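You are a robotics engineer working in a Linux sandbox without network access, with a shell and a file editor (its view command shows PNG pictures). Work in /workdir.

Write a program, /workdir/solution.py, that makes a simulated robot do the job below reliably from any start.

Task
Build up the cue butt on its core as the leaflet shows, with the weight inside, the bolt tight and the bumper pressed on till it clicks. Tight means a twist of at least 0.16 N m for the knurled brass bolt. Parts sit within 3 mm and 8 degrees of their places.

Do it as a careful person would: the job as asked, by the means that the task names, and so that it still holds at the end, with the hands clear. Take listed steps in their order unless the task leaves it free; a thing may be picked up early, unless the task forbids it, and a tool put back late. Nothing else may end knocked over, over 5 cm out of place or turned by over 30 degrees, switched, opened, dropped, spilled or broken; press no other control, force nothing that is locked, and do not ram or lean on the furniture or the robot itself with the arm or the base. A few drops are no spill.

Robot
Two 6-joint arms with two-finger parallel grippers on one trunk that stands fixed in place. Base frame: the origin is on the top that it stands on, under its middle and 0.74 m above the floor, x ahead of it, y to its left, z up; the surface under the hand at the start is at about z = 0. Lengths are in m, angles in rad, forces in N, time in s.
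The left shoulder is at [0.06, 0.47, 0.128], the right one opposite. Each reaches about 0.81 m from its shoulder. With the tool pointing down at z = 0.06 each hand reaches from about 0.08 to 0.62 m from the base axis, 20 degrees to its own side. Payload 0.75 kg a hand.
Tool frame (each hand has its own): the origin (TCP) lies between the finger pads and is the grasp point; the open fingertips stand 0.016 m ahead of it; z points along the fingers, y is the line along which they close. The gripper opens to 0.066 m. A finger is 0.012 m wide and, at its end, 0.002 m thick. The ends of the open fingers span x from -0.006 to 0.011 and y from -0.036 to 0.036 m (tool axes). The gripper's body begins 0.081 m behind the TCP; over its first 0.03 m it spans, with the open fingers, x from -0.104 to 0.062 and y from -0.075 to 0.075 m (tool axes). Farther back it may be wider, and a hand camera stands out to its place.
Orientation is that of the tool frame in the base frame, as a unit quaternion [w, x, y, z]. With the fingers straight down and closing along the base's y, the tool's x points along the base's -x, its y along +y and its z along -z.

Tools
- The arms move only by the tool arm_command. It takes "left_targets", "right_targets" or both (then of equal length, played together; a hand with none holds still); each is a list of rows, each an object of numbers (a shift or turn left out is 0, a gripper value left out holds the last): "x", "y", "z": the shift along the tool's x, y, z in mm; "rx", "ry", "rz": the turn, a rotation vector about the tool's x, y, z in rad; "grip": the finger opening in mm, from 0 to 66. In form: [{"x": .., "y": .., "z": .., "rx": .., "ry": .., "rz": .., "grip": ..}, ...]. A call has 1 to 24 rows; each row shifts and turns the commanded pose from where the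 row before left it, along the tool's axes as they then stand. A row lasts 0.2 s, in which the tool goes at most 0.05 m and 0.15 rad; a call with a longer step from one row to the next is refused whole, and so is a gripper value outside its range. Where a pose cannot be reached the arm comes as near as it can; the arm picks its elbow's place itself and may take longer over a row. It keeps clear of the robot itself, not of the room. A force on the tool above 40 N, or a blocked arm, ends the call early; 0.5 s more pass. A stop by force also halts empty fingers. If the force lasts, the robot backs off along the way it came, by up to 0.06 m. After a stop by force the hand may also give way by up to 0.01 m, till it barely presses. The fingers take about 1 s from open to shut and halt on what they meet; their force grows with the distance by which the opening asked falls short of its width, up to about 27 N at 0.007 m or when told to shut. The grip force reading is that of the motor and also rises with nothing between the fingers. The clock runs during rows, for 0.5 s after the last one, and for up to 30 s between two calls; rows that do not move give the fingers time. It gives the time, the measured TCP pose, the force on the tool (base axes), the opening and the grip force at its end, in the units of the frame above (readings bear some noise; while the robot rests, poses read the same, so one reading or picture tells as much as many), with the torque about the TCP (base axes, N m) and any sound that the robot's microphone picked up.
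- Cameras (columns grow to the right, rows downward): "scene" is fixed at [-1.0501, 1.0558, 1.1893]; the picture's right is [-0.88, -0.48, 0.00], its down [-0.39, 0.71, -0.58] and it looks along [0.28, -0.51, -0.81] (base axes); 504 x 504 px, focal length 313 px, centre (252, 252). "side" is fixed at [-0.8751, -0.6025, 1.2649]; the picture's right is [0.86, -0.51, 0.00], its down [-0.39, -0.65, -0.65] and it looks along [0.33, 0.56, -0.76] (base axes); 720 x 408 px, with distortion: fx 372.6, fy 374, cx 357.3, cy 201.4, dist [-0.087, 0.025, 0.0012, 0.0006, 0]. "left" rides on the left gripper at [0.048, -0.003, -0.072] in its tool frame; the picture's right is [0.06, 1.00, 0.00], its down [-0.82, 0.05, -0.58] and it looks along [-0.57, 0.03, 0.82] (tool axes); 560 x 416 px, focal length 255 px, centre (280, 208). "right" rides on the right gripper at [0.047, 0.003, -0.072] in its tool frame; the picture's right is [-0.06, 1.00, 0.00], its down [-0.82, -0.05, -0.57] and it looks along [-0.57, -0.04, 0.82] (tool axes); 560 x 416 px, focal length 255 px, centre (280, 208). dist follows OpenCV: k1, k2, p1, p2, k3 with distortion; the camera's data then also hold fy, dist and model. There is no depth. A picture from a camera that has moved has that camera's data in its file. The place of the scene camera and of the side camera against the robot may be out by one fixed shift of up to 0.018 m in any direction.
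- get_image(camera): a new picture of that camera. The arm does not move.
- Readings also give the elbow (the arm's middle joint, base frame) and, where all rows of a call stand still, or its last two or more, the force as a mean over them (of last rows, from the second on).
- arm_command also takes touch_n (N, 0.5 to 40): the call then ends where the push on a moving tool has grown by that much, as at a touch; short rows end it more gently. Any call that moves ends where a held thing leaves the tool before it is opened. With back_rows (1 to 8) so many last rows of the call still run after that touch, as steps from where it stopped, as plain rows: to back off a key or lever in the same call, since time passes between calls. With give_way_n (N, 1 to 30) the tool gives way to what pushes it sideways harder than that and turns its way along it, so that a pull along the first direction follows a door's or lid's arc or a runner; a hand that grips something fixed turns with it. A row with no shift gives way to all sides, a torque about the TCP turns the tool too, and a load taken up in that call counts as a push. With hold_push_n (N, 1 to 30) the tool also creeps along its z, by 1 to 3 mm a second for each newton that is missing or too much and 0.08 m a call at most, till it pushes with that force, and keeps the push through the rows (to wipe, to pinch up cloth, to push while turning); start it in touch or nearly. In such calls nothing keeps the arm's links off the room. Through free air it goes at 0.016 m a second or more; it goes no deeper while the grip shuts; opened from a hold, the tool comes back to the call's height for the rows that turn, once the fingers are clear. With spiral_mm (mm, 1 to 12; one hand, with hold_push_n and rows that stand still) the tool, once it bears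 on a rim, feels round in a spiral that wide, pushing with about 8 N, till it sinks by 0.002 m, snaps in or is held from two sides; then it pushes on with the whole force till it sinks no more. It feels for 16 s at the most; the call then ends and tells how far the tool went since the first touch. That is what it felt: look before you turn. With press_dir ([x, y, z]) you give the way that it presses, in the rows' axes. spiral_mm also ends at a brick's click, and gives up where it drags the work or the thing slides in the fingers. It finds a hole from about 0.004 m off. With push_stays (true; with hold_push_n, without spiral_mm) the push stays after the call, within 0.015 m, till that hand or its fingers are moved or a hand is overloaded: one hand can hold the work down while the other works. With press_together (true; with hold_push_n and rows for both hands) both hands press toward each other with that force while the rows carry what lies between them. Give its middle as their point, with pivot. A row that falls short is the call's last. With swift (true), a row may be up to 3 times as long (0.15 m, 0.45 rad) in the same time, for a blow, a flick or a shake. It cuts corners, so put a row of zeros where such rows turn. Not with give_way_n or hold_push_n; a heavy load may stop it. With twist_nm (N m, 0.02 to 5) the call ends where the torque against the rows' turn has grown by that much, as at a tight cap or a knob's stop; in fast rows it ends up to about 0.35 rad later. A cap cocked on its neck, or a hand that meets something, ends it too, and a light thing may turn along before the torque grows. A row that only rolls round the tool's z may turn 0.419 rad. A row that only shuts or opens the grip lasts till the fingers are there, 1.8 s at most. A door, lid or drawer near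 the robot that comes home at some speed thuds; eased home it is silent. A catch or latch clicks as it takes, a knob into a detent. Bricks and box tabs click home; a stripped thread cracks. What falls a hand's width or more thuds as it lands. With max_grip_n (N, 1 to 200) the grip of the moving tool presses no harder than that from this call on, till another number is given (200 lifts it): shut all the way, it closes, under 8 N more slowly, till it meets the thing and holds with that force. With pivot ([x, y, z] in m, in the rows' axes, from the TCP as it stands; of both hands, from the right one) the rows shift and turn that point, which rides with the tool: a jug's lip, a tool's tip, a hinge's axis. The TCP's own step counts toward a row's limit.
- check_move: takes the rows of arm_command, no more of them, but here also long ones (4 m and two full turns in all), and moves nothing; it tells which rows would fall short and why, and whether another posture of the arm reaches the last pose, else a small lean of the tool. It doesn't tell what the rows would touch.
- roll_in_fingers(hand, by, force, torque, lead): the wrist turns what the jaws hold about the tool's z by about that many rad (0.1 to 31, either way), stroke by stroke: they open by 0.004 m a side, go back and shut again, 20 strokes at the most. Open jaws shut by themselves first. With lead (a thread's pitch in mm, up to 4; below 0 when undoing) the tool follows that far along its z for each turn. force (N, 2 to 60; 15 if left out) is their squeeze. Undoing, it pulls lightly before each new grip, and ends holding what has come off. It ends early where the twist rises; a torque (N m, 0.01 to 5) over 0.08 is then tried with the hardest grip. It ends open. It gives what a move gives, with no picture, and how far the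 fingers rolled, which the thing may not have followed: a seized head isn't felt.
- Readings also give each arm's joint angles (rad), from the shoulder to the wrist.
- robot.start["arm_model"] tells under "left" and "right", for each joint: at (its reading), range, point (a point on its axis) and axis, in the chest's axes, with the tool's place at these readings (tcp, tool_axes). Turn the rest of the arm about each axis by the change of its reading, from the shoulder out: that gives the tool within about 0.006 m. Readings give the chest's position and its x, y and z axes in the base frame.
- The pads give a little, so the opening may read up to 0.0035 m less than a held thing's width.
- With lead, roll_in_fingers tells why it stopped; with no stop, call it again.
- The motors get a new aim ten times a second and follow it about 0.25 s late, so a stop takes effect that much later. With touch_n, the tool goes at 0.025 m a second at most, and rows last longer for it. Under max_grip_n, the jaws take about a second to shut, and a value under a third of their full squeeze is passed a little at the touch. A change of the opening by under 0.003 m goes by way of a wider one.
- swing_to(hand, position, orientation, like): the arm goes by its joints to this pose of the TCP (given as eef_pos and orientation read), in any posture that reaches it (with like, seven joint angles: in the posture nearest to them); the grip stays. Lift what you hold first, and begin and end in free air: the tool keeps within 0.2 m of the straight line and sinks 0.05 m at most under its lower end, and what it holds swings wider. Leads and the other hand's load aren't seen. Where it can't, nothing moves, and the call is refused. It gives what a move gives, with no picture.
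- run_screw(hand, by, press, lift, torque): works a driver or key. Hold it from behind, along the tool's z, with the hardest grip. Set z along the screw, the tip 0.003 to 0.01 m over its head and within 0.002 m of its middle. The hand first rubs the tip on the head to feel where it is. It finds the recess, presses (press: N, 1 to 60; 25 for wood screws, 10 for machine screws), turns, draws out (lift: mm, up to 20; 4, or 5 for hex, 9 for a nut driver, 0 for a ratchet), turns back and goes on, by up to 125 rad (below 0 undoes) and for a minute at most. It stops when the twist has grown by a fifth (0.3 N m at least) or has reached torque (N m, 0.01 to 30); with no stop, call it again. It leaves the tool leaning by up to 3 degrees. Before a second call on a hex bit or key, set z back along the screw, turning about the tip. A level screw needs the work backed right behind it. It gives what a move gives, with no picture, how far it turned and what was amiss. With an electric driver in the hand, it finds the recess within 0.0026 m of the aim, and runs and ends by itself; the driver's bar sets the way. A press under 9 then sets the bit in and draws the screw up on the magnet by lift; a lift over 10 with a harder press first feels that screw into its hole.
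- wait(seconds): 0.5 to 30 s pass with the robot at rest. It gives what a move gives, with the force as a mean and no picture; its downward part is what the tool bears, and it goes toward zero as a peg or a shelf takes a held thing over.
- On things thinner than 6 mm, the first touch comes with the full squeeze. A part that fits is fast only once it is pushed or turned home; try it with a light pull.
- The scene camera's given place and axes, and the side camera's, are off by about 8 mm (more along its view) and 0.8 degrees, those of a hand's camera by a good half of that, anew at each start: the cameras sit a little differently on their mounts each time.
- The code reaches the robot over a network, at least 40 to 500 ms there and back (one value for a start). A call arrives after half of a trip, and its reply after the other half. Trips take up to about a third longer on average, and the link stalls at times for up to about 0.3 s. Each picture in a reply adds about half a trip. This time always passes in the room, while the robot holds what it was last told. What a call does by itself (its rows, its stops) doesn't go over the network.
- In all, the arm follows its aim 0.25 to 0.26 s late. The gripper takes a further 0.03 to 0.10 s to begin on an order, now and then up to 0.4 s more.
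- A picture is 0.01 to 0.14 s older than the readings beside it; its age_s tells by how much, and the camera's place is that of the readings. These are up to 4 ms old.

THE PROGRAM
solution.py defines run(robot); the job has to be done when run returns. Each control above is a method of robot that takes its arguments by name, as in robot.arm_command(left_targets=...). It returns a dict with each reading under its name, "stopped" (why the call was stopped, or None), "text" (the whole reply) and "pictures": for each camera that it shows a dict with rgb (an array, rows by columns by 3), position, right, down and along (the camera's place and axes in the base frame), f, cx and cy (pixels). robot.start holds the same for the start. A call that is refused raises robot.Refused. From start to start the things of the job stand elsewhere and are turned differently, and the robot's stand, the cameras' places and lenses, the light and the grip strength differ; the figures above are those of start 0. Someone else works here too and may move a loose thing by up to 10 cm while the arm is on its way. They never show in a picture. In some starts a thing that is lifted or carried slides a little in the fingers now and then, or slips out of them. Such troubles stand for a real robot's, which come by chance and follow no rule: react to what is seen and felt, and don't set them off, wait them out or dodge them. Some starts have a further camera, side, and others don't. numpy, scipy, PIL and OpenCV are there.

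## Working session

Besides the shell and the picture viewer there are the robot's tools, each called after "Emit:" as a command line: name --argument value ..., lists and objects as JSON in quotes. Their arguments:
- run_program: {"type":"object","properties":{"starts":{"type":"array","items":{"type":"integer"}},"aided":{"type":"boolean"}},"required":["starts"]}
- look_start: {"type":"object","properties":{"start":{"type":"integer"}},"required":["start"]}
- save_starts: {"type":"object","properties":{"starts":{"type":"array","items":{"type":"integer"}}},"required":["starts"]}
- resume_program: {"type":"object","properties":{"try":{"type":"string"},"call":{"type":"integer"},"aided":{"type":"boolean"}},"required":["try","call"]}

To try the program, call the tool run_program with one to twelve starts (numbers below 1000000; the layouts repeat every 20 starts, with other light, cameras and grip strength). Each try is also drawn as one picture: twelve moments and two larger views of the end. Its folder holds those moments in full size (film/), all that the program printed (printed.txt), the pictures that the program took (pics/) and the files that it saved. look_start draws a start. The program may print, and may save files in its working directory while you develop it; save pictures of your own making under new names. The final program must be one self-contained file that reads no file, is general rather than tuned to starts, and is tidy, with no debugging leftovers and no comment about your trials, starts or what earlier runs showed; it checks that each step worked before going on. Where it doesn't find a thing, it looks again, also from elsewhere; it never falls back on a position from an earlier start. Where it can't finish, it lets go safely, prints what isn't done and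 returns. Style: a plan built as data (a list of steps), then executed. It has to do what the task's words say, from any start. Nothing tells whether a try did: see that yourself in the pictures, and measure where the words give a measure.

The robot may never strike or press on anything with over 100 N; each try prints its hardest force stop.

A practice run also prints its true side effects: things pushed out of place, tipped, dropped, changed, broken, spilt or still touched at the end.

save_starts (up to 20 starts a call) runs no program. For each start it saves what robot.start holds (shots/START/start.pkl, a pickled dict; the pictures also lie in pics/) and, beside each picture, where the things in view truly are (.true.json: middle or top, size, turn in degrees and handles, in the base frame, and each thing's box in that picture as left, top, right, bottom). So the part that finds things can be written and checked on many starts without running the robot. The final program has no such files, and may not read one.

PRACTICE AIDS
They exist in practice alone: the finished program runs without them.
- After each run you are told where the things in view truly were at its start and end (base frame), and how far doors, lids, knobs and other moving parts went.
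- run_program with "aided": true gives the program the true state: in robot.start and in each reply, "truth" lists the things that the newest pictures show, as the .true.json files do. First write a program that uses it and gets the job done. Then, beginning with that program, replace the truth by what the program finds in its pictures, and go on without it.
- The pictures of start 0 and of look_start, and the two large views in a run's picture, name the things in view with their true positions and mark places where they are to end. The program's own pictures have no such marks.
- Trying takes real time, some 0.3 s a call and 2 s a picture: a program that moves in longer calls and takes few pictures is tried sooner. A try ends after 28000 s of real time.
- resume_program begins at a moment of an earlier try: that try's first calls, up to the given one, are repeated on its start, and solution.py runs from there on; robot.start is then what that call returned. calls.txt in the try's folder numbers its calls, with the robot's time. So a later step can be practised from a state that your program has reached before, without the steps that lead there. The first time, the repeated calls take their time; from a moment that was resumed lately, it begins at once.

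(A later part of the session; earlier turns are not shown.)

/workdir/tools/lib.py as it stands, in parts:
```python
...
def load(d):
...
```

Emit:
run_program --starts '[20,25,26,29,30,31,32,33,34,35,36,42]' --aided true

```text
start 20: the program ran to its end; ended at 1379 s after 536 calls; force stops 0; side effects: none; picture: runs/024_start20/film.png
truly, at the start (base frame, m): butt core holder middle [0.197, -0.026, 0.092], turned -95.0 degrees; black ring middle [0.225, 0.096, 0.02], turned -91.0 degrees; checked ring middle [0.226, 0.159, 0.021], turned -91.0 degrees; black ring middle [0.29, 0.095, 0.02], turned -91.0 degrees; brown burl sleeve middle [0.097, 0.152, 0.025], turned -20.0 degrees; black ring middle [0.221, -0.134, 0.02], turned -91.0 degrees; checked ring middle [0.22, -0.197, 0.021], turned -91.0 degrees; black ring middle [0.286, -0.135, 0.02], turned -91.0 degrees; red ring middle [0.291, 0.158, 0.02], turned -91.0 degrees; white butt cap middle [0.43, -0.309, 0.01], turned 106.0 degrees; steel balance weight middle [0.288, -0.001, 0.029], turned -99.0 degrees; knurled brass bolt middle [0.341, -0.121, 0.022], turned 49.0 degrees; rubber bumper middle [0.294, -0.185, 0.018], turned -103.0 degrees; blue ring middle [0.247, 0.222, 0.02], turned -91.0 degrees; cue butt leaflet middle [0.54, -0.04, 0.133], turned -90.0 degrees; cue butt board middle [0.273, -0.02, 0.013], turned -91.0 degrees
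truly, at the end (base frame, m): butt core holder middle [0.195, -0.026, 0.092], turned -94.0 degrees; black ring middle [0.195, -0.027, 0.135], turned 35.0 degrees; checked ring middle [0.195, -0.026, 0.142], turned 43.0 degrees; black ring middle [0.195, -0.027, 0.148], turned 42.0 degrees; brown burl sleeve middle [0.195, -0.026, 0.108], turned 75.0 degrees; black ring middle [0.195, -0.026, 0.067], turned -134.0 degrees; checked ring middle [0.195, -0.026, 0.074], turned 62.0 degrees; black ring middle [0.195, -0.027, 0.08], turned -173.0 degrees; red ring middle [0.195, -0.027, 0.153], turned -143.0 degrees; white butt cap middle [0.195, -0.026, 0.166], turned 119.0 degrees; steel balance weight middle [0.195, -0.026, 0.139], turned -53.0 degrees; knurled brass bolt middle [0.195, -0.026, 0.175], turned -45.0 degrees; rubber bumper middle [0.195, -0.026, 0.185], turned 124.0 degrees; blue ring middle [0.247, 0.221, 0.02], turned -91.0 degrees
Done.
wall 3754 cpu 306 calls 536 sim 1378.8

start 25: the program ran to its end; ended at 1270 s after 524 calls; force stops 0; side effects: none; picture: runs/024_start25/film.png
truly, at the start (base frame, m): butt core holder middle [0.21, -0.003, 0.092], turned -90.0 degrees; checked ring middle [0.177, 0.175, 0.021], turned -90.0 degrees; brown burl sleeve middle [0.138, 0.251, 0.034], turned 30.0 degrees; black ring middle [0.24, -0.118, 0.02], turned -90.0 degrees; white butt cap middle [0.185, -0.348, 0.01], turned -52.0 degrees; steel balance weight middle [0.263, -0.309, 0.02], turned 35.0 degrees; rubber bumper middle [0.304, -0.378, 0.009], turned -45.0 degrees; cue butt leaflet middle [0.443, -0.032, 0.133], turned -92.0 degrees
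truly, at the end (base frame, m): butt core holder middle [0.21, -0.004, 0.092], turned -90.0 degrees; black ring middle [0.21, -0.004, 0.135], turned -148.0 degrees; checked ring middle [0.21, -0.005, 0.142], turned 162.0 degrees; black ring middle [0.21, -0.005, 0.148], turned 3.0 degrees; brown burl sleeve middle [0.21, -0.004, 0.108], turned 176.0 degrees; black ring middle [0.21, -0.005, 0.067], turned -58.0 degrees; checked ring middle [0.21, -0.005, 0.074], turned -67.0 degrees; black ring middle [0.21, -0.004, 0.08], turned -15.0 degrees; red ring middle [0.21, -0.005, 0.153], turned -5.0 degrees; white butt cap middle [0.21, -0.005, 0.166], turned 100.0 degrees; steel balance weight middle [0.21, -0.005, 0.139], turned -160.0 degrees; rubber bumper middle [0.21, -0.004, 0.185], turned -166.0 degrees; blue ring middle [0.197, 0.238, 0.02], turned -90.0 degrees
Done.
wall 3622 cpu 299 calls 524 sim 1270.1

start 26: the program ran to its end; ended at 767 s after 266 calls; force stops 0; side effects: none; picture: runs/024_start26/film.png
truly, at the start (base frame, m): butt core holder middle [0.158, 0.082, 0.092], turned -90.0 degrees; black ring middle [0.123, 0.197, 0.02], turned -90.0 degrees; checked ring middle [0.124, 0.26, 0.021], turned -90.0 degrees; brown burl sleeve middle [0.167, 0.38, 0.025], turned 134.0 degrees; black ring middle [0.122, -0.033, 0.02], turned -90.0 degrees; checked ring middle [0.122, -0.096, 0.021], turned -90.0 degrees; black ring middle [0.187, -0.033, 0.02], turned -90.0 degrees; white butt cap middle [0.233, -0.183, 0.019], turned -47.0 degrees; steel balance weight middle [0.262, 0.079, 0.029], turned 124.0 degrees; knurled brass bolt middle [0.257, -0.098, 0.022], turned -44.0 degrees; rubber bumper middle [0.316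, -0.146, 0.009], turned -45.0 degrees; cue butt leaflet middle [0.442, 0.158, 0.133], turned -100.0 degrees; cue butt board middle [0.173, 0.082, 0.013], turned -90.0 degrees
truly, at the end (base frame, m): butt core holder middle [0.158, 0.082, 0.092], turned -90.0 degrees; black ring middle [0.158, 0.082, 0.068], turned 81.0 degrees; checked ring middle [0.124, 0.26, 0.021], turned -90.0 degrees; brown burl sleeve middle [0.167, 0.38, 0.025], turned 134.0 degrees; black ring middle [0.122, -0.033, 0.02], turned -90.0 degrees; checked ring middle [0.158, 0.082, 0.074], turned 82.0 degrees; black ring middle [0.187, -0.033, 0.02], turned -90.0 degrees; white butt cap middle [0.233, -0.183, 0.019], turned -47.0 degrees; knurled brass bolt middle [0.257, -0.098, 0.022], turned -44.0 degrees; rubber bumper middle [0.316, -0.146, 0.009], turned -45.0 degrees; blue ring middle [0.144, 0.323, 0.02], turned -90.0 degrees; cue butt leaflet middle [0.442, 0.158, 0.133], turned -100.0 degrees
Setback (slide part 4, a sleeve, onto the core): the left arm stopped short (out of reach)
Setback (slide part 4, a sleeve, onto the core): the left arm stopped short (out of reach)
Setback (slide part 4, a sleeve, onto the core): the left arm stopped short (out of reach)
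Setback (slide part 4, a sleeve, onto the core): the left arm stopped short (out of reach)
Setback (slide part 4, a sleeve, onto the core): the left arm stopped short (out of reach)
Setback (slide part 4, a sleeve, onto the core): the left arm stopped short (out of reach)
Setback (slide part 4, a sleeve, onto the core): the left arm stopped short (out of reach)
Setback (slide part 4, a sleeve, onto the core): the left arm stopped short (out of reach)
Not done: slide part 4, a sleeve, onto the core; slide part 5, a black ring, onto the core; slide part 6, a checked ring, onto the core; slide part 7, a black ring, onto the core; slide part 8, a red ring, onto the core; slide part 9, a cap, onto the core; lower the weight into the core; stand the bolt in the core; screw the bolt tight; press the bumper on; take the hands away
wall 2374 cpu 261 calls 266 sim 767.1

start 29: the program ran to its end; ended at 1562 s after 594 calls; force stops 0; side effects: none; picture: runs/024_start29/film.png
truly, at the start (base frame, m): butt core holder middle [0.153, 0.09, 0.092], turned -90.0 degrees; checked ring middle [0.118, 0.268, 0.021], turned -90.0 degrees; brown burl sleeve middle [0.017, 0.109, 0.025], turned 1.0 degrees; red ring middle [0.183, 0.268, 0.02], turned -90.0 degrees; white butt cap middle [0.137, -0.245, 0.01], turned -66.0 degrees; steel balance weight middle [0.269, 0.138, 0.02], turned 132.0 degrees; knurled brass bolt middle [0.245, 0.081, 0.022], turned 108.0 degrees; rubber bumper middle [0.029, -0.192, 0.009], turned -105.0 degrees; cue butt leaflet middle [0.422, -0.025, 0.133], turned -89.0 degrees; cue butt board middle [0.168, 0.09, 0.013], turned -90.0 degrees
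truly, at the end (base frame, m): butt core holder middle [0.149, 0.093, 0.092], turned -95.0 degrees; black ring middle [0.149, 0.093, 0.08], turned -38.0 degrees; checked ring middle [0.15, 0.093, 0.142], turned -22.0 degrees; black ring middle [0.15, 0.092, 0.067], turned -178.0 degrees; brown burl sleeve middle [0.15, 0.092, 0.108], turned -34.0 degrees; black ring middle [0.149, 0.093, 0.148], turned -47.0 degrees; checked ring middle [0.149, 0.093, 0.074], turned 137.0 degrees; black ring middle [0.149, 0.093, 0.135], turned -62.0 degrees; red ring middle [0.149, 0.092, 0.153], turned -16.0 degrees; white butt cap middle [0.15, 0.092, 0.166], turned 175.0 degrees; knurled brass bolt middle [0.149, 0.093, 0.175], turned -1.0 degrees; rubber bumper middle [0.149, 0.093, 0.185], turned 157.0 degrees; blue ring middle [0.138, 0.331, 0.02], turned -90.0 degrees
Done.
wall 3844 cpu 325 calls 594 sim 1561.4

start 30: the program ran to its end; ended at 1571 s after 584 calls; force stops 0; side effects: none; picture: runs/024_start30/film.png
truly, at the start (base frame, m): butt core holder middle [0.262, 0.053, 0.092], turned 168.0 degrees; black ring middle [0.268, 0.159, 0.02], turned -90.0 degrees; checked ring middle [0.268, 0.222, 0.021], turned -90.0 degrees; black ring middle [0.333, 0.159, 0.02], turned -90.0 degrees; brown burl sleeve middle [0.402, 0.009, 0.034], turned -145.0 degrees; black ring middle [0.269, -0.071, 0.02], turned -90.0 degrees; checked ring middle [0.269, -0.134, 0.021], turned -90.0 degrees; black ring middle [0.334, -0.071, 0.02], turned -90.0 degrees; red ring middle [0.333, 0.222, 0.02], turned -90.0 degrees; white butt cap middle [0.409, -0.214, 0.019], turned 12.0 degrees; steel balance weight middle [0.366, -0.27, 0.02], turned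 95.0 degrees; knurled brass bolt middle [0.375, -0.239, 0.01], turned 33.0 degrees; rubber bumper middle [0.396, -0.162, 0.018], turned 178.0 degrees; cue butt board middle [0.318, 0.044, 0.013], turned -90.0 degrees; cue butt leaflet middle [0.558, -0.028, 0.133], turned -85.0 degrees; blue ring middle [0.288, 0.285, 0.02], turned -90.0 degrees
truly, at the end (base frame, m): butt core holder middle [0.263, 0.055, 0.092], turned 170.0 degrees; black ring middle [0.263, 0.056, 0.067], turned 105.0 degrees; checked ring middle [0.263, 0.055, 0.074], turned 89.0 degrees; black ring middle [0.263, 0.055, 0.08], turned 81.0 degrees; brown burl sleeve middle [0.263, 0.056, 0.108], turned 136.0 degrees; black ring middle [0.263, 0.055, 0.135], turned 148.0 degrees; checked ring middle [0.263, 0.055, 0.142], turned 58.0 degrees; black ring middle [0.263, 0.055, 0.148], turned 147.0 degrees; red ring middle [0.263, 0.056, 0.153], turned 107.0 degrees; white butt cap middle [0.263, 0.056, 0.166], turned -16.0 degrees; knurled brass bolt middle [0.263, 0.055, 0.175], turned 146.0 degrees; rubber bumper middle [0.263, 0.055, 0.185], turned -135.0 degrees; blue ring middle [0.288, 0.286, 0.02], turned -90.0 degrees
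Done.
wall 3746 cpu 358 calls 584 sim 1570.8

start 31: the program ran to its end; ended at 1536 s after 532 calls; force stops 0; side effects: none; picture: runs/024_start31/film.png
truly, at the start (base frame, m): butt core holder middle [0.197, 0.027, 0.092], turned -90.0 degrees; black ring middle [0.168, 0.155, 0.02], turned -90.0 degrees; checked ring middle [0.168, 0.218, 0.021], turned -90.0 degrees; black ring middle [0.233, 0.155, 0.02], turned -90.0 degrees; brown burl sleeve middle [0.297, 0.153, 0.034], turned 8.0 degrees; black ring middle [0.168, -0.075, 0.02], turned -90.0 degrees; checked ring middle [0.168, -0.138, 0.021], turned -90.0 degrees; black ring middle [0.233, -0.075, 0.02], turned -90.0 degrees; red ring middle [0.233, 0.218, 0.02], turned -90.0 degrees; white butt cap middle [0.006, -0.138, 0.01], turned 35.0 degrees; steel balance weight middle [0.269, -0.166, 0.029], turned 60.0 degrees; knurled brass bolt middle [0.226, -0.279, 0.013], turned 57.0 degrees; rubber bumper middle [0.324, -0.05, 0.014], turned 133.0 degrees; cue butt leaflet middle [0.49, 0.075, 0.133], turned -86.0 degrees; cue butt board middle [0.218, 0.04, 0.013], turned -90.0 degrees; blue ring middle [0.188, 0.281, 0.02], turned -90.0 degrees
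truly, at the end (base frame, m): butt core holder middle [0.196, 0.028, 0.092], turned -90.0 degrees; black ring middle [0.196, 0.027, 0.067], turned -168.0 degrees; checked ring middle [0.196, 0.027, 0.074], turned -177.0 degrees; black ring middle [0.196, 0.028, 0.08], turned 102.0 degrees; brown burl sleeve middle [0.196, 0.028, 0.108], turned 16.0 degrees; black ring middle [0.196, 0.027, 0.135], turned -148.0 degrees; checked ring middle [0.196, 0.028, 0.142], turned -31.0 degrees; black ring middle [0.196, 0.028, 0.148], turned 23.0 degrees; red ring middle [0.196, 0.028, 0.153], turned -175.0 degrees; white butt cap middle [0.196, 0.028, 0.166], turned 73.0 degrees; steel balance weight middle [0.196, 0.028, 0.139], turned -25.0 degrees; knurled brass bolt middle [0.196, 0.028, 0.175], turned -142.0 degrees; rubber bumper middle [0.196, 0.028, 0.185], turned 160.0 degrees; blue ring middle [0.188, 0.281, 0.02], turned -90.0 degrees
Done.
wall 3633 cpu 311 calls 532 sim 1535.3

start 32: the program ran to its end; ended at 1776 s after 744 calls; force stops 0; side effects: none; picture: runs/024_start32/film.png
truly, at the start (base frame, m): butt core holder middle [0.253, 0.04, 0.092], turned -90.0 degrees; checked ring middle [0.218, 0.218, 0.021], turned -90.0 degrees; black ring middle [0.283, 0.155, 0.02], turned -90.0 degrees; brown burl sleeve middle [0.104, 0.161, 0.025], turned 124.0 degrees; black ring middle [0.218, -0.075, 0.02], turned -90.0 degrees; checked ring middle [0.218, -0.138, 0.021], turned -90.0 degrees; black ring middle [0.283, -0.075, 0.02], turned -90.0 degrees; red ring middle [0.283, 0.218, 0.02], turned -90.0 degrees; white butt cap middle [0.102, -0.249, 0.01], turned 9.0 degrees; steel balance weight middle [0.388, 0.167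, 0.02], turned 176.0 degrees; knurled brass bolt middle [0.356, -0.151, 0.022], turned 5.0 degrees; rubber bumper middle [0.268, -0.278, 0.009], turned -102.0 degrees; cue butt board middle [0.268, 0.04, 0.013], turned -90.0 degrees; cue butt leaflet middle [0.539, -0.052, 0.133], turned -92.0 degrees; blue ring middle [0.238, 0.281, 0.02], turned -90.0 degrees
truly, at the end (base frame, m): butt core holder middle [0.252, 0.041, 0.092], turned -91.0 degrees; black ring middle [0.252, 0.041, 0.067], turned -85.0 degrees; checked ring middle [0.251, 0.041, 0.074], turned -45.0 degrees; black ring middle [0.252, 0.04, 0.08], turned -46.0 degrees; brown burl sleeve middle [0.252, 0.04, 0.108], turned -140.0 degrees; black ring middle [0.252, 0.041, 0.135], turned -36.0 degrees; checked ring middle [0.252, 0.04, 0.142], turned 59.0 degrees; black ring middle [0.252, 0.04, 0.148], turned 88.0 degrees; red ring middle [0.251, 0.041, 0.153], turned -122.0 degrees; white butt cap middle [0.251, 0.04, 0.166], turned -89.0 degrees; steel balance weight middle [0.252, 0.041, 0.139], turned -81.0 degrees; knurled brass bolt middle [0.252, 0.041, 0.175], turned -102.0 degrees; rubber bumper middle [0.252, 0.041, 0.185], turned 101.0 degrees; blue ring middle [0.238, 0.281, 0.02], turned -90.0 degrees
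Setback (screw the bolt tight): the left arm stopped short (stopped in row 5 (left hand): the held thing left the tool; the commande
Done.
wall 4097 cpu 310 calls 744 sim 1776.1

start 33: the program ran to its end; ended at 1329 s after 518 calls; force stops 0; side effects: none; picture: runs/024_start33/film.png
truly, at the start (base frame, m): butt core holder middle [0.303, 0.04, 0.092], turned -90.0 degrees; black ring middle [0.268, 0.155, 0.02], turned -90.0 degrees; checked ring middle [0.268, 0.218, 0.021], turned -90.0 degrees; black ring middle [0.333, 0.155, 0.02], turned -90.0 degrees; brown burl sleeve middle [0.138, 0.05, 0.025], turned -158.0 degrees; black ring middle [0.268, -0.075, 0.02], turned -90.0 degrees; checked ring middle [0.268, -0.138, 0.021], turned -90.0 degrees; black ring middle [0.333, -0.075, 0.02], turned -90.0 degrees; red ring middle [0.333, 0.218, 0.02], turned -90.0 degrees; white butt cap middle [0.202, 0.025, 0.01], turned 17.0 degrees; steel balance weight middle [0.436, 0.0, 0.005], turned 90.0 degrees; knurled brass bolt middle [0.201, -0.118, 0.013], turned 48.0 degrees; rubber bumper middle [0.314, -0.282, 0.009], turned -143.0 degrees; cue butt board middle [0.318, 0.04, 0.013], turned -90.0 degrees; blue ring middle [0.288, 0.281, 0.02], turned -90.0 degrees; cue butt leaflet middle [0.576, 0.133, 0.133], turned -80.0 degrees
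truly, at the end (base frame, m): butt core holder middle [0.302, 0.041, 0.092], turned -90.0 degrees; black ring middle [0.302, 0.041, 0.067], turned 75.0 degrees; checked ring middle [0.302, 0.041, 0.074], turned -45.0 degrees; black ring middle [0.302, 0.041, 0.08], turned 93.0 degrees; brown burl sleeve middle [0.302, 0.041, 0.108], turned -86.0 degrees; black ring middle [0.302, 0.041, 0.135], turned -172.0 degrees; checked ring middle [0.302, 0.041, 0.142], turned 44.0 degrees; black ring middle [0.302, 0.041, 0.148], turned 163.0 degrees; red ring middle [0.302, 0.041, 0.153], turned -122.0 degrees; white butt cap middle [0.302, 0.041, 0.166], turned 105.0 degrees; knurled brass bolt middle [0.302, 0.041, 0.175], turned -49.0 degrees; rubber bumper middle [0.302, 0.041, 0.185], turned 154.0 degrees; blue ring middle [0.288, 0.281, 0.02], turned -90.0 degrees
Done.
wall 3587 cpu 312 calls 518 sim 1328.7

start 34: the program ran to its end; ended at 1365 s after 528 calls; force stops 0; side effects: none; picture: runs/024_start34/film.png
truly, at the start (base frame, m): butt core holder middle [0.303, 0.04, 0.092], turned -90.0 degrees; black ring middle [0.268, 0.155, 0.02], turned -90.0 degrees; checked ring middle [0.268, 0.218, 0.021], turned -90.0 degrees; black ring middle [0.333, 0.155, 0.02], turned -90.0 degrees; brown burl sleeve middle [0.401, 0.082, 0.034], turned 45.0 degrees; black ring middle [0.268, -0.075, 0.02], turned -90.0 degrees; checked ring middle [0.268, -0.138, 0.021], turned -90.0 degrees; black ring middle [0.333, -0.075, 0.02], turned -90.0 degrees; red ring middle [0.333, 0.218, 0.02], turned -90.0 degrees; white butt cap middle [0.344, -0.24, 0.015], turned 179.0 degrees; steel balance weight middle [0.436, -0.134, 0.005], turned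 90.0 degrees; knurled brass bolt middle [0.424, -0.207, 0.013], turned -147.0 degrees; rubber bumper middle [0.152, -0.245, 0.009], turned 127.0 degrees; cue butt board middle [0.318, 0.04, 0.013], turned -90.0 degrees; cue butt leaflet middle [0.595, 0.012, 0.133], turned -90.0 degrees; blue ring middle [0.288, 0.281, 0.02], turned -90.0 degrees
truly, at the end (base frame, m): butt core holder middle [0.299, 0.041, 0.092], turned -93.0 degrees; black ring middle [0.299, 0.041, 0.067], turned -86.0 degrees; checked ring middle [0.299, 0.041, 0.074], turned 55.0 degrees; black ring middle [0.299, 0.041, 0.08], turned 94.0 degrees; brown burl sleeve middle [0.299, 0.041, 0.108], turned -98.0 degrees; black ring middle [0.298, 0.041, 0.135], turned -179.0 degrees; checked ring middle [0.299, 0.042, 0.142], turned 42.0 degrees; black ring middle [0.299, 0.042, 0.148], turned 102.0 degrees; red ring middle [0.298, 0.041, 0.153], turned -100.0 degrees; white butt cap middle [0.299, 0.041, 0.166], turned 116.0 degrees; knurled brass bolt middle [0.299, 0.041, 0.175], turned 165.0 degrees; rubber bumper middle [0.299, 0.041, 0.185], turned 14.0 degrees; blue ring middle [0.288, 0.281, 0.02], turned -90.0 degrees
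Done.
wall 3545 cpu 303 calls 528 sim 1365.0

start 35: the program ran to its end; ended at 1440 s after 552 calls; force stops 0; side effects: none; picture: runs/024_start35/film.png
truly, at the start (base frame, m): butt core holder middle [0.303, 0.04, 0.092], turned -90.0 degrees; black ring middle [0.268, 0.155, 0.02], turned -90.0 degrees; checked ring middle [0.268, 0.218, 0.021], turned -90.0 degrees; black ring middle [0.333, 0.155, 0.02], turned -90.0 degrees; brown burl sleeve middle [0.544, 0.319, 0.025], turned -159.0 degrees; black ring middle [0.268, -0.075, 0.02], turned -90.0 degrees; checked ring middle [0.268, -0.138, 0.021], turned -90.0 degrees; black ring middle [0.333, -0.075, 0.02], turned -90.0 degrees; red ring middle [0.333, 0.218, 0.02], turned -90.0 degrees; white butt cap middle [0.421, 0.117, 0.016], turned -180.0 degrees; steel balance weight middle [0.378, -0.048, 0.029], turned -105.0 degrees; knurled brass bolt middle [0.245, -0.276, 0.013], turned -179.0 degrees; rubber bumper middle [0.15, -0.008, 0.009], turned -167.0 degrees; blue ring middle [0.288, 0.281, 0.02], turned -90.0 degrees; cue butt board middle [0.318, 0.04, 0.013], turned -90.0 degrees; cue butt leaflet middle [0.597, 0.035, 0.133], turned -82.0 degrees
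truly, at the end (base frame, m): butt core holder middle [0.3, 0.041, 0.092], turned -93.0 degrees; black ring middle [0.3, 0.042, 0.067], turned 99.0 degrees; checked ring middle [0.3, 0.042, 0.074], turned 78.0 degrees; black ring middle [0.299, 0.042, 0.08], turned -80.0 degrees; brown burl sleeve middle [0.299, 0.042, 0.108], turned -85.0 degrees; black ring middle [0.3, 0.042, 0.135], turned 175.0 degrees; checked ring middle [0.3, 0.042, 0.142], turned 41.0 degrees; black ring middle [0.299, 0.041, 0.148], turned 102.0 degrees; red ring middle [0.3, 0.041, 0.153], turned 112.0 degrees; white butt cap middle [0.3, 0.041, 0.166], turned 21.0 degrees; steel balance weight middle [0.3, 0.042, 0.139], turned 168.0 degrees; knurled brass bolt middle [0.3, 0.041, 0.175], turned 84.0 degrees; rubber bumper middle [0.3, 0.041, 0.185], turned 174.0 degrees; blue ring middle [0.288, 0.281, 0.02], turned -90.0 degrees
Done.
wall 3587 cpu 337 calls 552 sim 1440.1

start 36: the program ran to its end; ended at 1702 s after 620 calls; force stops 0; side effects: none; picture: runs/024_start36/film.png
truly, at the start (base frame, m): butt core holder middle [0.203, -0.06, 0.092], turned -90.0 degrees; black ring middle [0.233, 0.055, 0.02], turned -90.0 degrees; brown burl sleeve middle [0.354, 0.019, 0.015], turned -177.0 degrees; black ring middle [0.168, -0.175, 0.02], turned -90.0 degrees; checked ring middle [0.168, -0.238, 0.021], turned -90.0 degrees; black ring middle [0.233, -0.175, 0.02], turned -90.0 degrees; white butt cap middle [0.114, -0.204, 0.016], turned -59.0 degrees; knurled brass bolt middle [0.285, -0.393, 0.013], turned 106.0 degrees; rubber bumper middle [0.294, -0.34, 0.014], turned -50.0 degrees; cue butt leaflet middle [0.5, -0.074, 0.133], turned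 -93.0 degrees; blue ring middle [0.188, 0.181, 0.02], turned -90.0 degrees
truly, at the end (base frame, m): butt core holder middle [0.203, -0.06, 0.092], turned -90.0 degrees; black ring middle [0.203, -0.059, 0.135], turned -117.0 degrees; checked ring middle [0.203, -0.06, 0.142], turned 130.0 degrees; black ring middle [0.203, -0.059, 0.148], turned -88.0 degrees; brown burl sleeve middle [0.203, -0.06, 0.108], turned 100.0 degrees; black ring middle [0.203, -0.06, 0.067], turned 52.0 degrees; checked ring middle [0.203, -0.06, 0.074], turned 55.0 degrees; black ring middle [0.203, -0.059, 0.08], turned -71.0 degrees; red ring middle [0.203, -0.06, 0.153], turned 104.0 degrees; white butt cap middle [0.203, -0.059, 0.166], turned 135.0 degrees; steel balance weight middle [0.203, -0.059, 0.139], turned 62.0 degrees; knurled brass bolt middle [0.203, -0.06, 0.175], turned -67.0 degrees; rubber bumper middle [0.203, -0.06, 0.185], turned 48.0 degrees; blue ring middle [0.188, 0.181, 0.02], turned -90.0 degrees
Setback (stand the bolt in the core): the bolt is no longer where it was
Done.
wall 3903 cpu 366 calls 620 sim 1702.1

start 42: the program ran to its end; ended at 1535 s after 562 calls; force stops 0; side effects: none; picture: runs/024_start42/film.png
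truly, at the start (base frame, m): butt core holder middle [0.303, 0.04, 0.092], turned -90.0 degrees; black ring middle [0.268, 0.155, 0.02], turned -90.0 degrees; checked ring middle [0.268, 0.218, 0.021], turned -90.0 degrees; black ring middle [0.333, 0.155, 0.02], turned -90.0 degrees; brown burl sleeve middle [0.338, 0.379, 0.025], turned -156.0 degrees; black ring middle [0.268, -0.075, 0.02], turned -90.0 degrees; checked ring middle [0.268, -0.138, 0.021], turned -90.0 degrees; black ring middle [0.333, -0.075, 0.02], turned -90.0 degrees; red ring middle [0.333, 0.218, 0.02], turned -90.0 degrees; white butt cap middle [0.407, 0.011, 0.019], turned -1.0 degrees; steel balance weight middle [0.421, 0.235, 0.02], turned 113.0 degrees; knurled brass bolt middle [0.391, -0.241, 0.013], turned -85.0 degrees; rubber bumper middle [0.161, 0.07, 0.009], turned 70.0 degrees; blue ring middle [0.288, 0.281, 0.02], turned -90.0 degrees; cue butt board middle [0.318, 0.04, 0.013], turned -90.0 degrees; cue butt leaflet middle [0.604, 0.026, 0.133], turned -84.0 degrees
truly, at the end (base frame, m): butt core holder middle [0.302, 0.041, 0.092], turned -90.0 degrees; black ring middle [0.302, 0.042, 0.08], turned 14.0 degrees; checked ring middle [0.302, 0.041, 0.074], turned 155.0 degrees; black ring middle [0.302, 0.041, 0.067], turned 10.0 degrees; brown burl sleeve middle [0.302, 0.041, 0.108], turned -150.0 degrees; black ring middle [0.302, 0.041, 0.135], turned -180.0 degrees; checked ring middle [0.302, 0.041, 0.142], turned 44.0 degrees; black ring middle [0.302, 0.041, 0.148], turned 160.0 degrees; red ring middle [0.301, 0.041, 0.153], turned 96.0 degrees; white butt cap middle [0.302, 0.042, 0.166], turned 46.0 degrees; steel balance weight middle [0.302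, 0.041, 0.139], turned 15.0 degrees; knurled brass bolt middle [0.302, 0.041, 0.175], turned -58.0 degrees; rubber bumper middle [0.302, 0.041, 0.185], turned 112.0 degrees; blue ring middle [0.288, 0.281, 0.02], turned -90.0 degrees
Done.
wall 3774 cpu 305 calls 562 sim 1534.5
```

```bash
cd /workdir; for s in 20 25 29 30 31 32 33 34 35 36 42; do echo "== $s $(grep -E 'bore' runs/024_start$s/notes.txt | cut -c1-90 | tr '\n' ';') strokes $(grep -c turned runs/024_start$s/notes.txt)"; grep -E "turned" runs/024_start$s/notes.txt | tail -3 | cut -c1-140; done; echo; grep -E "stroke|turned|SETB" runs/024_start32/notes.txt | cut -c1-170
```

```text
== 20 361 bore 46 8.13 -0.16 true[0 1 -55]T0; strokes 9
480 turned None False 2.59 [0.1 -0.3 5.9] [0.6 -0.5 -1.1] 22.10 28.90 [80.0] true[0 0 -13]T0 hy-94
491 turned None True -0.48 [0.5 0.2 6.5] [0.4 -0.8 -0.6] 22.40 29.80 [-43.0] true[0 0 -13]T0 hy-94
504 turned 0.20 True -2.39 [0.4 -0.0 5.3] [0.0 -0.2 0.0] 22.60 29.60 [-45.0] true[0 0 -13]T0 hy-95
== 25 336 bore 42 7.55 0.24 true[0 0 -55]T0;338 bore 48 8.41 -0.11 true[0 0 -55]T0; strokes 11
465 turned 0.20 False -2.01 [-0.4 -0.7 4.9] [0.4 0.4 0.0] 22.70 29.90 [-64.0] true[0 0 -13]T0 hy-90
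477 turned None True -2.42 [0.2 0.5 4.3] [0.9 0.3 -0.2] 22.30 29.80 [-64.0] true[0 0 -13]T0 hy-90
490 turned 0.18 True -2.39 [-1.1 -0.6 5.6] [1.1 0.6 0.3] 22.80 29.90 [-65.0] true[0 0 -13]T0 hy-90
== 29 413 bore 42 7.72 -0.15 true[0 0 -55]T0; strokes 9
531 turned None False 2.59 [0.3 0.4 3.7] [-0.2 0.3 -1.0] 22.40 30.00 [126.0] true[0 0 -13]T0 hy-92
547 turned None True -0.38 [0.4 1.2 3.5] [-1.5 -0.3 -0.3] 22.40 30.00 [2.0] true[0 0 -13]T0 hy-95
559 turned 0.20 True -2.27 [-0.0 -0.1 5.3] [-0.5 -0.7 0.0] 22.70 29.50 [-1.0] true[0 0 -13]T0 hy-95
== 30 391 bore 39 7.36 -0.16 true[0 0 -55]T0; strokes 11
527 turned 0.20 False -2.01 [0.1 1.4 4.6] [0.3 -1.4 -0.1] 22.90 29.70 [146.0] true[0 0 -13]T0 hy170
539 turned None True -2.54 [0.2 -0.7 4.4] [-0.0 -0.6 -0.1] 22.60 30.00 [145.0] true[0 0 -13]T0 hy170
552 turned 0.18 True -2.56 [0.0 -0.8 5.4] [-0.0 -0.2 -0.0] 22.40 29.60 [146.0] true[0 0 -13]T0 hy170
== 31 361 bore 38 7.25 -0.15 true[0 0 -55]T0; strokes 9
470 turned None False 2.59 [0.6 0.4 5.7] [0.0 -0.0 -1.5] 22.80 22.40 [-30.0] true[0 0 -13]T0 hy-90
483 turned None True -0.57 [-0.2 -0.4 6.0] [0.3 1.4 -0.7] 22.90 23.30 [-141.0] true[0 0 -13]T0 hy-90
495 turned 0.20 True -2.44 [0.0 -0.3 4.4] [-0.1 -0.0 -0.1] 22.90 22.40 [-143.0] true[0 0 -13]T0 hy-90
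== 32 443 bore 47 8.09 -0.12 true[0 0 -55]T0; strokes 17
680 turned 0.18 False -2.00 [-0.2 -0.4 6.1] [0.8 0.5 0.1] 22.50 26.90 [-102.0] true[0 0 -13]T0 hy-91
692 turned None True -2.53 [0.3 -0.1 4.5] [-0.5 -1.7 -0.0] 22.70 27.40 [-102.0] true[0 0 -13]T0 hy-91
707 turned 0.17 True -2.24 [-0.1 0.0 4.3] [0.1 0.0 -0.2] 22.40 26.60 [-102.0] true[0 0 -13]T0 hy-91
== 33 350 bore 31 6.59 -0.12 true[0 -1 -55]T0; strokes 9
461 turned None False 2.59 [-0.3 -0.7 4.6] [1.6 0.2 -1.1] 22.50 30.90 [64.0] true[0 0 -13]T0 hy-90
473 turned None True -0.62 [-0.0 0.4 4.9] [0.6 0.8 -0.6] 22.50 29.60 [-45.0] true[0 0 -13]T0 hy-90
485 turned 0.20 True -2.30 [0.1 -0.2 2.7] [0.1 1.4 -0.0] 22.50 29.80 [-49.0] true[0 0 -13]T0 hy-90
== 34 361 bore 35 6.73 -0.11 true[0 -1 -55]T180; strokes 9
472 turned None False 2.59 [0.1 0.7 4.4] [-0.3 -0.1 -1.0] 22.50 25.00 [-79.0] true[0 0 -13]T0 hy-90
483 turned None True -0.57 [0.1 1.5 6.0] [-3.4 -1.7 -0.6] 22.80 26.30 [165.0] true[0 0 -13]T0 hy-93
495 turned 0.20 True -2.49 [-0.0 1.0 4.7] [0.2 -0.5 0.0] 22.50 26.30 [165.0] true[0 0 -13]T0 hy-93
== 35 365 bore 28 5.84 -0.16 true[0 0 -55]T0; strokes 9
496 turned None False 2.59 [0.1 -0.5 4.5] [0.3 0.1 -0.9] 22.90 26.60 [-163.0] true[0 0 -13]T0 hy-90
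509 turned None True -0.28 [-0.3 0.7 6.9] [-1.6 0.1 -0.8] 22.30 25.90 [85.0] true[0 0 -13]T0 hy-93
523 turned 0.20 True -2.24 [-0.1 0.9 5.5] [0.5 0.3 -0.3] 22.60 26.00 [84.0] true[0 0 -13]T0 hy-93
== 36 372 bore 41 7.36 -0.11 true[0 0 -55]T0; strokes 11
555 turned 0.20 False -2.01 [-0.6 -0.8 4.6] [-1.6 0.1 -0.2] 22.50 20.10 [-66.0] true[0 0 -13]T0 hy-90
571 turned None True -2.45 [-0.2 -0.7 5.4] [0.3 0.7 -0.1] 22.80 19.90 [-66.0] true[0 0 -13]T0 hy-90
584 turned 0.18 True -2.40 [0.3 0.2 4.3] [1.2 0.6 0.1] 22.50 20.10 [-67.0] true[0 0 -13]T0 hy-90
== 42 371 bore 48 7.88 -0.16 true[0 0 -55]T0; strokes 9
494 turned None False 2.59 [0.3 0.4 6.4] [-1.3 -1.0 -1.3] 22.70 26.20 [50.0] true[0 0 -13]T0 hy-90
508 turned None True -0.66 [0.1 -0.0 4.9] [0.2 -0.0 -0.6] 22.60 26.40 [-56.0] true[0 0 -13]T0 hy-90
522 turned 0.20 True -2.14 [0.2 1.3 3.3] [0.8 -0.3 0.0] 22.50 25.70 [-58.0] true[0 0 -13]T0 hy-90

477 stroke ([1.8 2.8 8.9] 0.65) ([1.7 2.3 10.0] 0.69) ([1.7 2.0 10.6] 0.70) true[0 0 -4]T0 hy-90
484 turned None False 2.59 [0.5 0.5 5.3] [-2.0 0.5 -1.2] 22.60 25.30 [-6.0] true[0 0 -5]T0 hy-90
489 stroke ([1.5 3.2 3.5] 0.44) ([0.1 0.3 8.6] 0.67) ([0.0 -0.1 9.7] 0.70) true[0 0 -5]T0 hy-90
498 turned None False 2.59 [0.3 1.6 3.9] [-2.5 -0.1 -1.4] 22.50 26.90 [58.0] true[0 0 -7]T0 hy-90
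503 stroke ([0.2 1.6 6.3] 0.62) ([0.1 1.3 6.9] 0.65) ([0.0 0.8 8.0] 0.66) true[0 0 -7]T0 hy-90
512 turned None False 2.59 [0.2 0.5 5.6] [-2.0 -0.2 -1.0] 22.50 26.80 [121.0] true[0 0 -8]T0 hy-90
517 stroke ([0.0 0.4 5.8] 0.60) ([-0.1 -0.1 6.8] 0.65) ([-0.2 -0.7 8.1] 0.61) true[0 0 -8]T0 hy-90
523 turned None False 2.59 [0.1 0.7 4.5] [-1.7 -0.2 -0.8] 22.40 27.40 [-176.0] true[0 0 -9]T0 hy-90
528 stroke ([-0.1 0.4 4.5] 0.68) ([-0.1 -0.1 5.8] 0.71) ([-0.2 -0.5 6.8] 0.70) true[0 0 -9]T0 hy-90
535 turned None False 2.58 [0.0 0.3 7.2] [-1.3 0.5 -1.2] 22.20 27.00 [-112.0] true[0 0 -10]T0 hy-90
540 stroke ([-0.0 0.8 3.8] 0.65) ([-0.1 0.2 5.2] 0.67) ([-0.2 -0.2 6.2] 0.67) true[0 0 -10]T0 hy-90
549 turned None False 2.59 [-0.2 -0.0 4.9] [-0.8 0.3 -1.3] 22.80 27.10 [-48.0] true[0 0 -12]T0 hy-90
554 stroke ([0.0 0.3 2.3] 0.66) ([-0.0 -0.1 3.5] 0.67) ([-0.3 -0.8 5.3] 0.60) true[0 0 -12]T0 hy-90
562 turned None False 2.59 [-0.1 0.5 3.3] [-1.2 0.2 -1.4] 22.50 26.20 [16.0] true[0 0 -13]T0 hy-90
567 stroke ([-0.2 0.7 1.8] 0.69) ([-0.3 0.3 2.7] 0.67) ([-0.3 -0.3 4.1] 0.59) true[0 0 -13]T0 hy-90
574 turned None True -0.50 [0.4 1.9 6.1] [-1.7 -3.7 -0.5] 22.60 27.30 [-94.0] true[0 0 -13]T0 hy-91
579 stroke ([-0.3 -0.5 1.2] 0.70) ([-0.4 -0.8 2.2] 0.68) ([-0.4 -2.1 4.6] 0.49) true[0 0 -13]T0 hy-91
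586 turned 0.20 False -2.00 [-0.4 0.5 5.8] [0.3 -0.4 -0.3] 22.40 27.20 [-96.0] true[0 0 -13]T0 hy-91
591 stroke ([-0.2 0.2 1.0] 0.65) ([-0.2 -0.3 2.5] 0.64) ([-0.4 -1.4 4.7] 0.47) true[0 0 -13]T0 hy-91
598 turned None True -2.30 [-0.0 1.4 4.3] [0.7 0.1 -0.1] 22.40 27.00 [-98.0] true[0 0 -13]T0 hy-91
603 stroke ([-0.3 -0.1 1.4] 0.68) ([-0.3 -0.5 2.5] 0.68) ([0.0 -4.2 8.0] 0.40) true[0 0 -13]T0 hy-91
612 turned 0.18 False -2.01 [0.4 1.0 4.7] [0.4 -0.6 -0.3] 22.90 26.90 [-99.0] true[0 0 -13]T0 hy-91
617 stroke ([-0.1 0.1 0.6] 0.64) ([-0.1 -0.5 2.3] 0.62) ([-0.0 -6.6 10.4] 0.37) true[0 0 -13]T0 hy-91
624 SETBACK screw the bolt tight Setback('the left arm stopped short (stopped in row 5 (left hand): the held thing left the tool; the commanded pose is now the measured o
630 stroke ([0.2 0.0 0.5] 0.70) ([0.2 -0.6 2.4] 0.70) ([0.3 -1.1 3.8] 0.65) true[0 0 -13]T0 hy-91
637 turned None True -2.29 [-0.0 -1.1 4.2] [-0.1 0.4 -0.5] 22.70 26.80 [-100.0] true[0 0 -13]T0 hy-91
642 stroke ([0.2 0.4 1.1] 0.67) ([0.0 -0.1 2.2] 0.66) ([-0.2 -7.0 12.4] 0.43) true[0 0 -13]T0 hy-91
652 turned 0.20 False -2.01 [-0.0 0.0 5.0] [0.3 -0.6 -0.3] 22.50 26.70 [-101.0] true[0 0 -13]T0 hy-91
657 stroke ([-0.2 -0.2 0.9] 0.68) ([-0.3 -0.6 2.3] 0.68) ([-0.7 -4.3 8.3] 0.44) true[0 0 -13]T0 hy-91
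664 turned None True -2.24 [0.2 -0.5 5.7] [-1.0 -1.4 -0.6] 22.60 26.90 [-101.0] true[0 0 -13]T0 hy-91
669 stroke ([0.1 -0.1 1.1] 0.72) ([0.0 -0.4 2.1] 0.73) ([-0.2 -7.1 11.9] 0.40) true[0 0 -13]T0 hy-91
680 turned 0.18 False -2.00 [-0.2 -0.4 6.1] [0.8 0.5 0.1] 22.50 26.90 [-102.0] true[0 0 -13]T0 hy-91
685 stroke ([-0.2 0.5 1.1] 0.65) ([-0.2 -0.1 2.6] 0.64) ([-0.7 -3.6 8.1] 0.45) true[0 0 -13]T0 hy-91
692 turned None True -2.53 [0.3 -0.1 4.5] [-0.5 -1.7 -0.0] 22.70 27.40 [-102.0] true[0 0 -13]T0 hy-91
697 stroke ([0.2 -0.4 0.9] 0.70) ([0.2 -0.8 1.9] 0.68) ([0.5 -7.1 10.7] 0.38) true[0 0 -13]T0 hy-91
707 turned 0.17 True -2.24 [-0.1 0.0 4.3] [0.1 0.0 -0.2] 22.40 26.60 [-102.0] true[0 0 -13]T0 hy-91
```

```bash
cd /workdir; grep -A30 "STEP 4" runs/024_start26/notes.txt | cut -c1-200; python - <<'EOF'
import pickle
L=pickle.load(open('runs/024_start26/log.pkl','rb'))
import re
k=0
for e in L[1:]:
    t=e['res'].get('text','')
    if 'as far as' in t:
        k+=1
        if k<3 or k>7: print(e['n'],e['kind'],t[:400].replace('\n',' | ')); print(e['res']['left_eef_pos'],e['res']['left_joint angles'],e['res']['left_elbow'])
EOF
```

```text
188 ==== STEP 4 slide part 4, a sleeve, onto the core t 643.10
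188 pick sleeve left 0.69 [0.2 0.6 -0.8] 44.90
191 hover [0.5 0.3 1.2] (0.69 131) 0.55 err[-5 2 -0]T0
194 hover [0.5 -0.2 1.7] (0.59 154) 0.50 err[-5 1 0]T0
195 SETBACK slide part 4, a sleeve, onto the core Setback('the left arm stopped short (out of reach)')
199 pick sleeve left 0.69 [0.2 0.6 -0.8] 44.90
201 hover [0.7 0.5 1.3] (0.70 130) 0.61 err[-5 2 -0]T0
204 hover [0.6 -0.0 1.6] (0.69 154) 0.61 err[-5 1 0]T0
205 SETBACK slide part 4, a sleeve, onto the core Setback('the left arm stopped short (out of reach)')
209 pick sleeve left 0.69 [0.2 0.6 -0.8] 44.90
211 hover [0.9 0.4 1.4] (0.71 130) 0.65 err[-5 2 -0]T0
213 hover [0.9 0.3 1.4] (0.71 154) 0.63 err[-5 2 -0]T0
214 SETBACK slide part 4, a sleeve, onto the core Setback('the left arm stopped short (out of reach)')
218 pick sleeve left 0.69 [0.2 0.6 -0.8] 44.90
220 hover [0.8 0.1 1.3] (0.68 129) 0.59 err[-5 1 -0]T0
223 hover [0.7 -0.1 1.5] (0.71 154) 0.63 err[-5 1 0]T0
224 SETBACK slide part 4, a sleeve, onto the core Setback('the left arm stopped short (out of reach)')
228 pick sleeve left 0.69 [0.2 0.6 -0.8] 44.90
230 hover [0.8 0.4 1.1] (0.72 131) 0.67 err[-5 2 -0]T0
232 hover [0.6 -0.3 1.6] (0.69 154) 0.57 err[-5 1 0]T0
233 SETBACK slide part 4, a sleeve, onto the core Setback('the left arm stopped short (out of reach)')
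237 pick sleeve left 0.69 [0.2 0.6 -0.8] 44.90
239 hover [0.9 0.3 1.4] (0.70 130) 0.61 err[-5 2 -0]T0
241 hover [0.9 0.1 1.4] (0.73 154) 0.67 err[-5 1 -0]T0
242 SETBACK slide part 4, a sleeve, onto the core Setback('the left arm stopped short (out of reach)')
246 pick sleeve left 0.69 [0.2 0.6 -0.8] 44.90
248 hover [0.9 0.5 1.3] (0.69 130) 0.62 err[-5 2 -0]T0
250 hover [0.6 0.1 1.5] (0.71 154) 0.59 err[-5 1 0]T0
251 SETBACK slide part 4, a sleeve, onto the core Setback('the left arm stopped short (out of reach)')
255 pick sleeve left 0.69 [0.2 0.6 -0.8] 44.90
257 hover [0.8 0.4 1.5] (0.73 130) 0.63 err[-5 2 0]T0
195 arm_command time_s: 661.1 | left_eef_pos: [0.1516, 0.3599, 0.0556] | left_orientation: [0.26, -0.535, 0.781, 0.19] | left_ft_force: [-0.7, -1.0, 3.4] | left_torque: [0.15, 0.14, -0.03] | left_width: 0.0449 | left_gripper_force: 0.2 | left_joint angles: [1.346, -0.113, 0.0, 2.501, -0.34, 1.34, 2.724] | left_elbow: [0.0665, 0.4428, 0.4352] | left hand out of reach, approached as far as the arm can: row 1 (row 1: the arm would me
[0.1516, 0.3599, 0.0556] [1.346, -0.113, 0.0, 2.501, -0.34, 1.34, 2.724] [0.0665, 0.4428, 0.4352]
205 arm_command time_s: 676.2 | left_eef_pos: [0.1522, 0.36, 0.0562] | left_orientation: [0.258, -0.539, 0.779, 0.191] | left_ft_force: [-0.4, -0.8, 2.9] | left_torque: [0.11, 0.08, -0.05] | left_width: 0.0451 | left_gripper_force: 0.1 | left_joint angles: [1.339, -0.112, 0.0, 2.498, -0.337, 1.346, 2.726] | left_elbow: [0.0639, 0.4456, 0.4324] | left hand out of reach, approached as far as the arm can: row 1 (row 1: the arm would 
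[0.1522, 0.36, 0.0562] [1.339, -0.112, 0.0, 2.498, -0.337, 1.346, 2.726] [0.0639, 0.4456, 0.4324]
244 arm_command time_s: 731.7 | left_eef_pos: [0.1521, 0.3605, 0.062] | left_orientation: [0.26, -0.537, 0.78, 0.189] | left_ft_force: [-0.1, -4.4, -7.9] | left_torque: [-0.22, -0.12, 0.22] | left_width: 0.0567 | left_gripper_force: 0.1 | left_joint angles: [1.344, -0.136, 0.0, 2.494, -0.339, 1.368, 2.717] | left_elbow: [0.0627, 0.4526, 0.4343] | left hand out of reach, approached as far as the arm can: row 2 (row 2: the arm would
[0.1521, 0.3605, 0.062] [1.344, -0.136, 0.0, 2.494, -0.339, 1.368, 2.717] [0.0627, 0.4526, 0.4343]
251 arm_command time_s: 741.9 | left_eef_pos: [0.1526, 0.36, 0.0563] | left_orientation: [0.259, -0.538, 0.78, 0.189] | left_ft_force: [-1.3, -2.0, 2.4] | left_torque: [0.09, 0.1, 0.03] | left_width: 0.045 | left_gripper_force: 0.1 | left_joint angles: [1.342, -0.117, 0.0, 2.501, -0.342, 1.342, 2.726] | left_elbow: [0.066, 0.4461, 0.4333] | left hand out of reach, approached as far as the arm can: row 1 (row 1: the arm would meet 
[0.1526, 0.36, 0.0563] [1.342, -0.117, 0.0, 2.501, -0.342, 1.342, 2.726] [0.066, 0.4461, 0.4333]
260 arm_command time_s: 754.9 | left_eef_pos: [0.1506, 0.3594, 0.0571] | left_orientation: [0.259, -0.537, 0.78, 0.19] | left_ft_force: [-1.3, -1.5, 3.3] | left_torque: [0.08, 0.14, 0.01] | left_width: 0.045 | left_gripper_force: 0.0 | left_joint angles: [1.351, -0.117, 0.0, 2.498, -0.335, 1.349, 2.728] | left_elbow: [0.063, 0.4441, 0.4314] | left hand out of reach, approached as far as the arm can: row 1 (row 1: the arm would mee
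[0.1506, 0.3594, 0.0571] [1.351, -0.117, 0.0, 2.498, -0.335, 1.349, 2.728] [0.063, 0.4441, 0.4314]
262 arm_command time_s: 758.0 | left_eef_pos: [0.1514, 0.3613, 0.0781] | left_orientation: [0.262, -0.537, 0.779, 0.191] | left_ft_force: [0.6, -2.3, -6.0] | left_torque: [-0.23, -0.12, 0.07] | left_width: 0.0562 | left_gripper_force: 0.1 | left_joint angles: [1.347, -0.182, 0.0, 2.471, -0.333, 1.438, 2.698] | left_elbow: [0.0617, 0.4665, 0.4346] | left hand out of reach, approached as far as the arm can: row 3 (row 3: the arm wou
[0.1514, 0.3613, 0.0781] [1.347, -0.182, 0.0, 2.471, -0.333, 1.438, 2.698] [0.0617, 0.4665, 0.4346]
```

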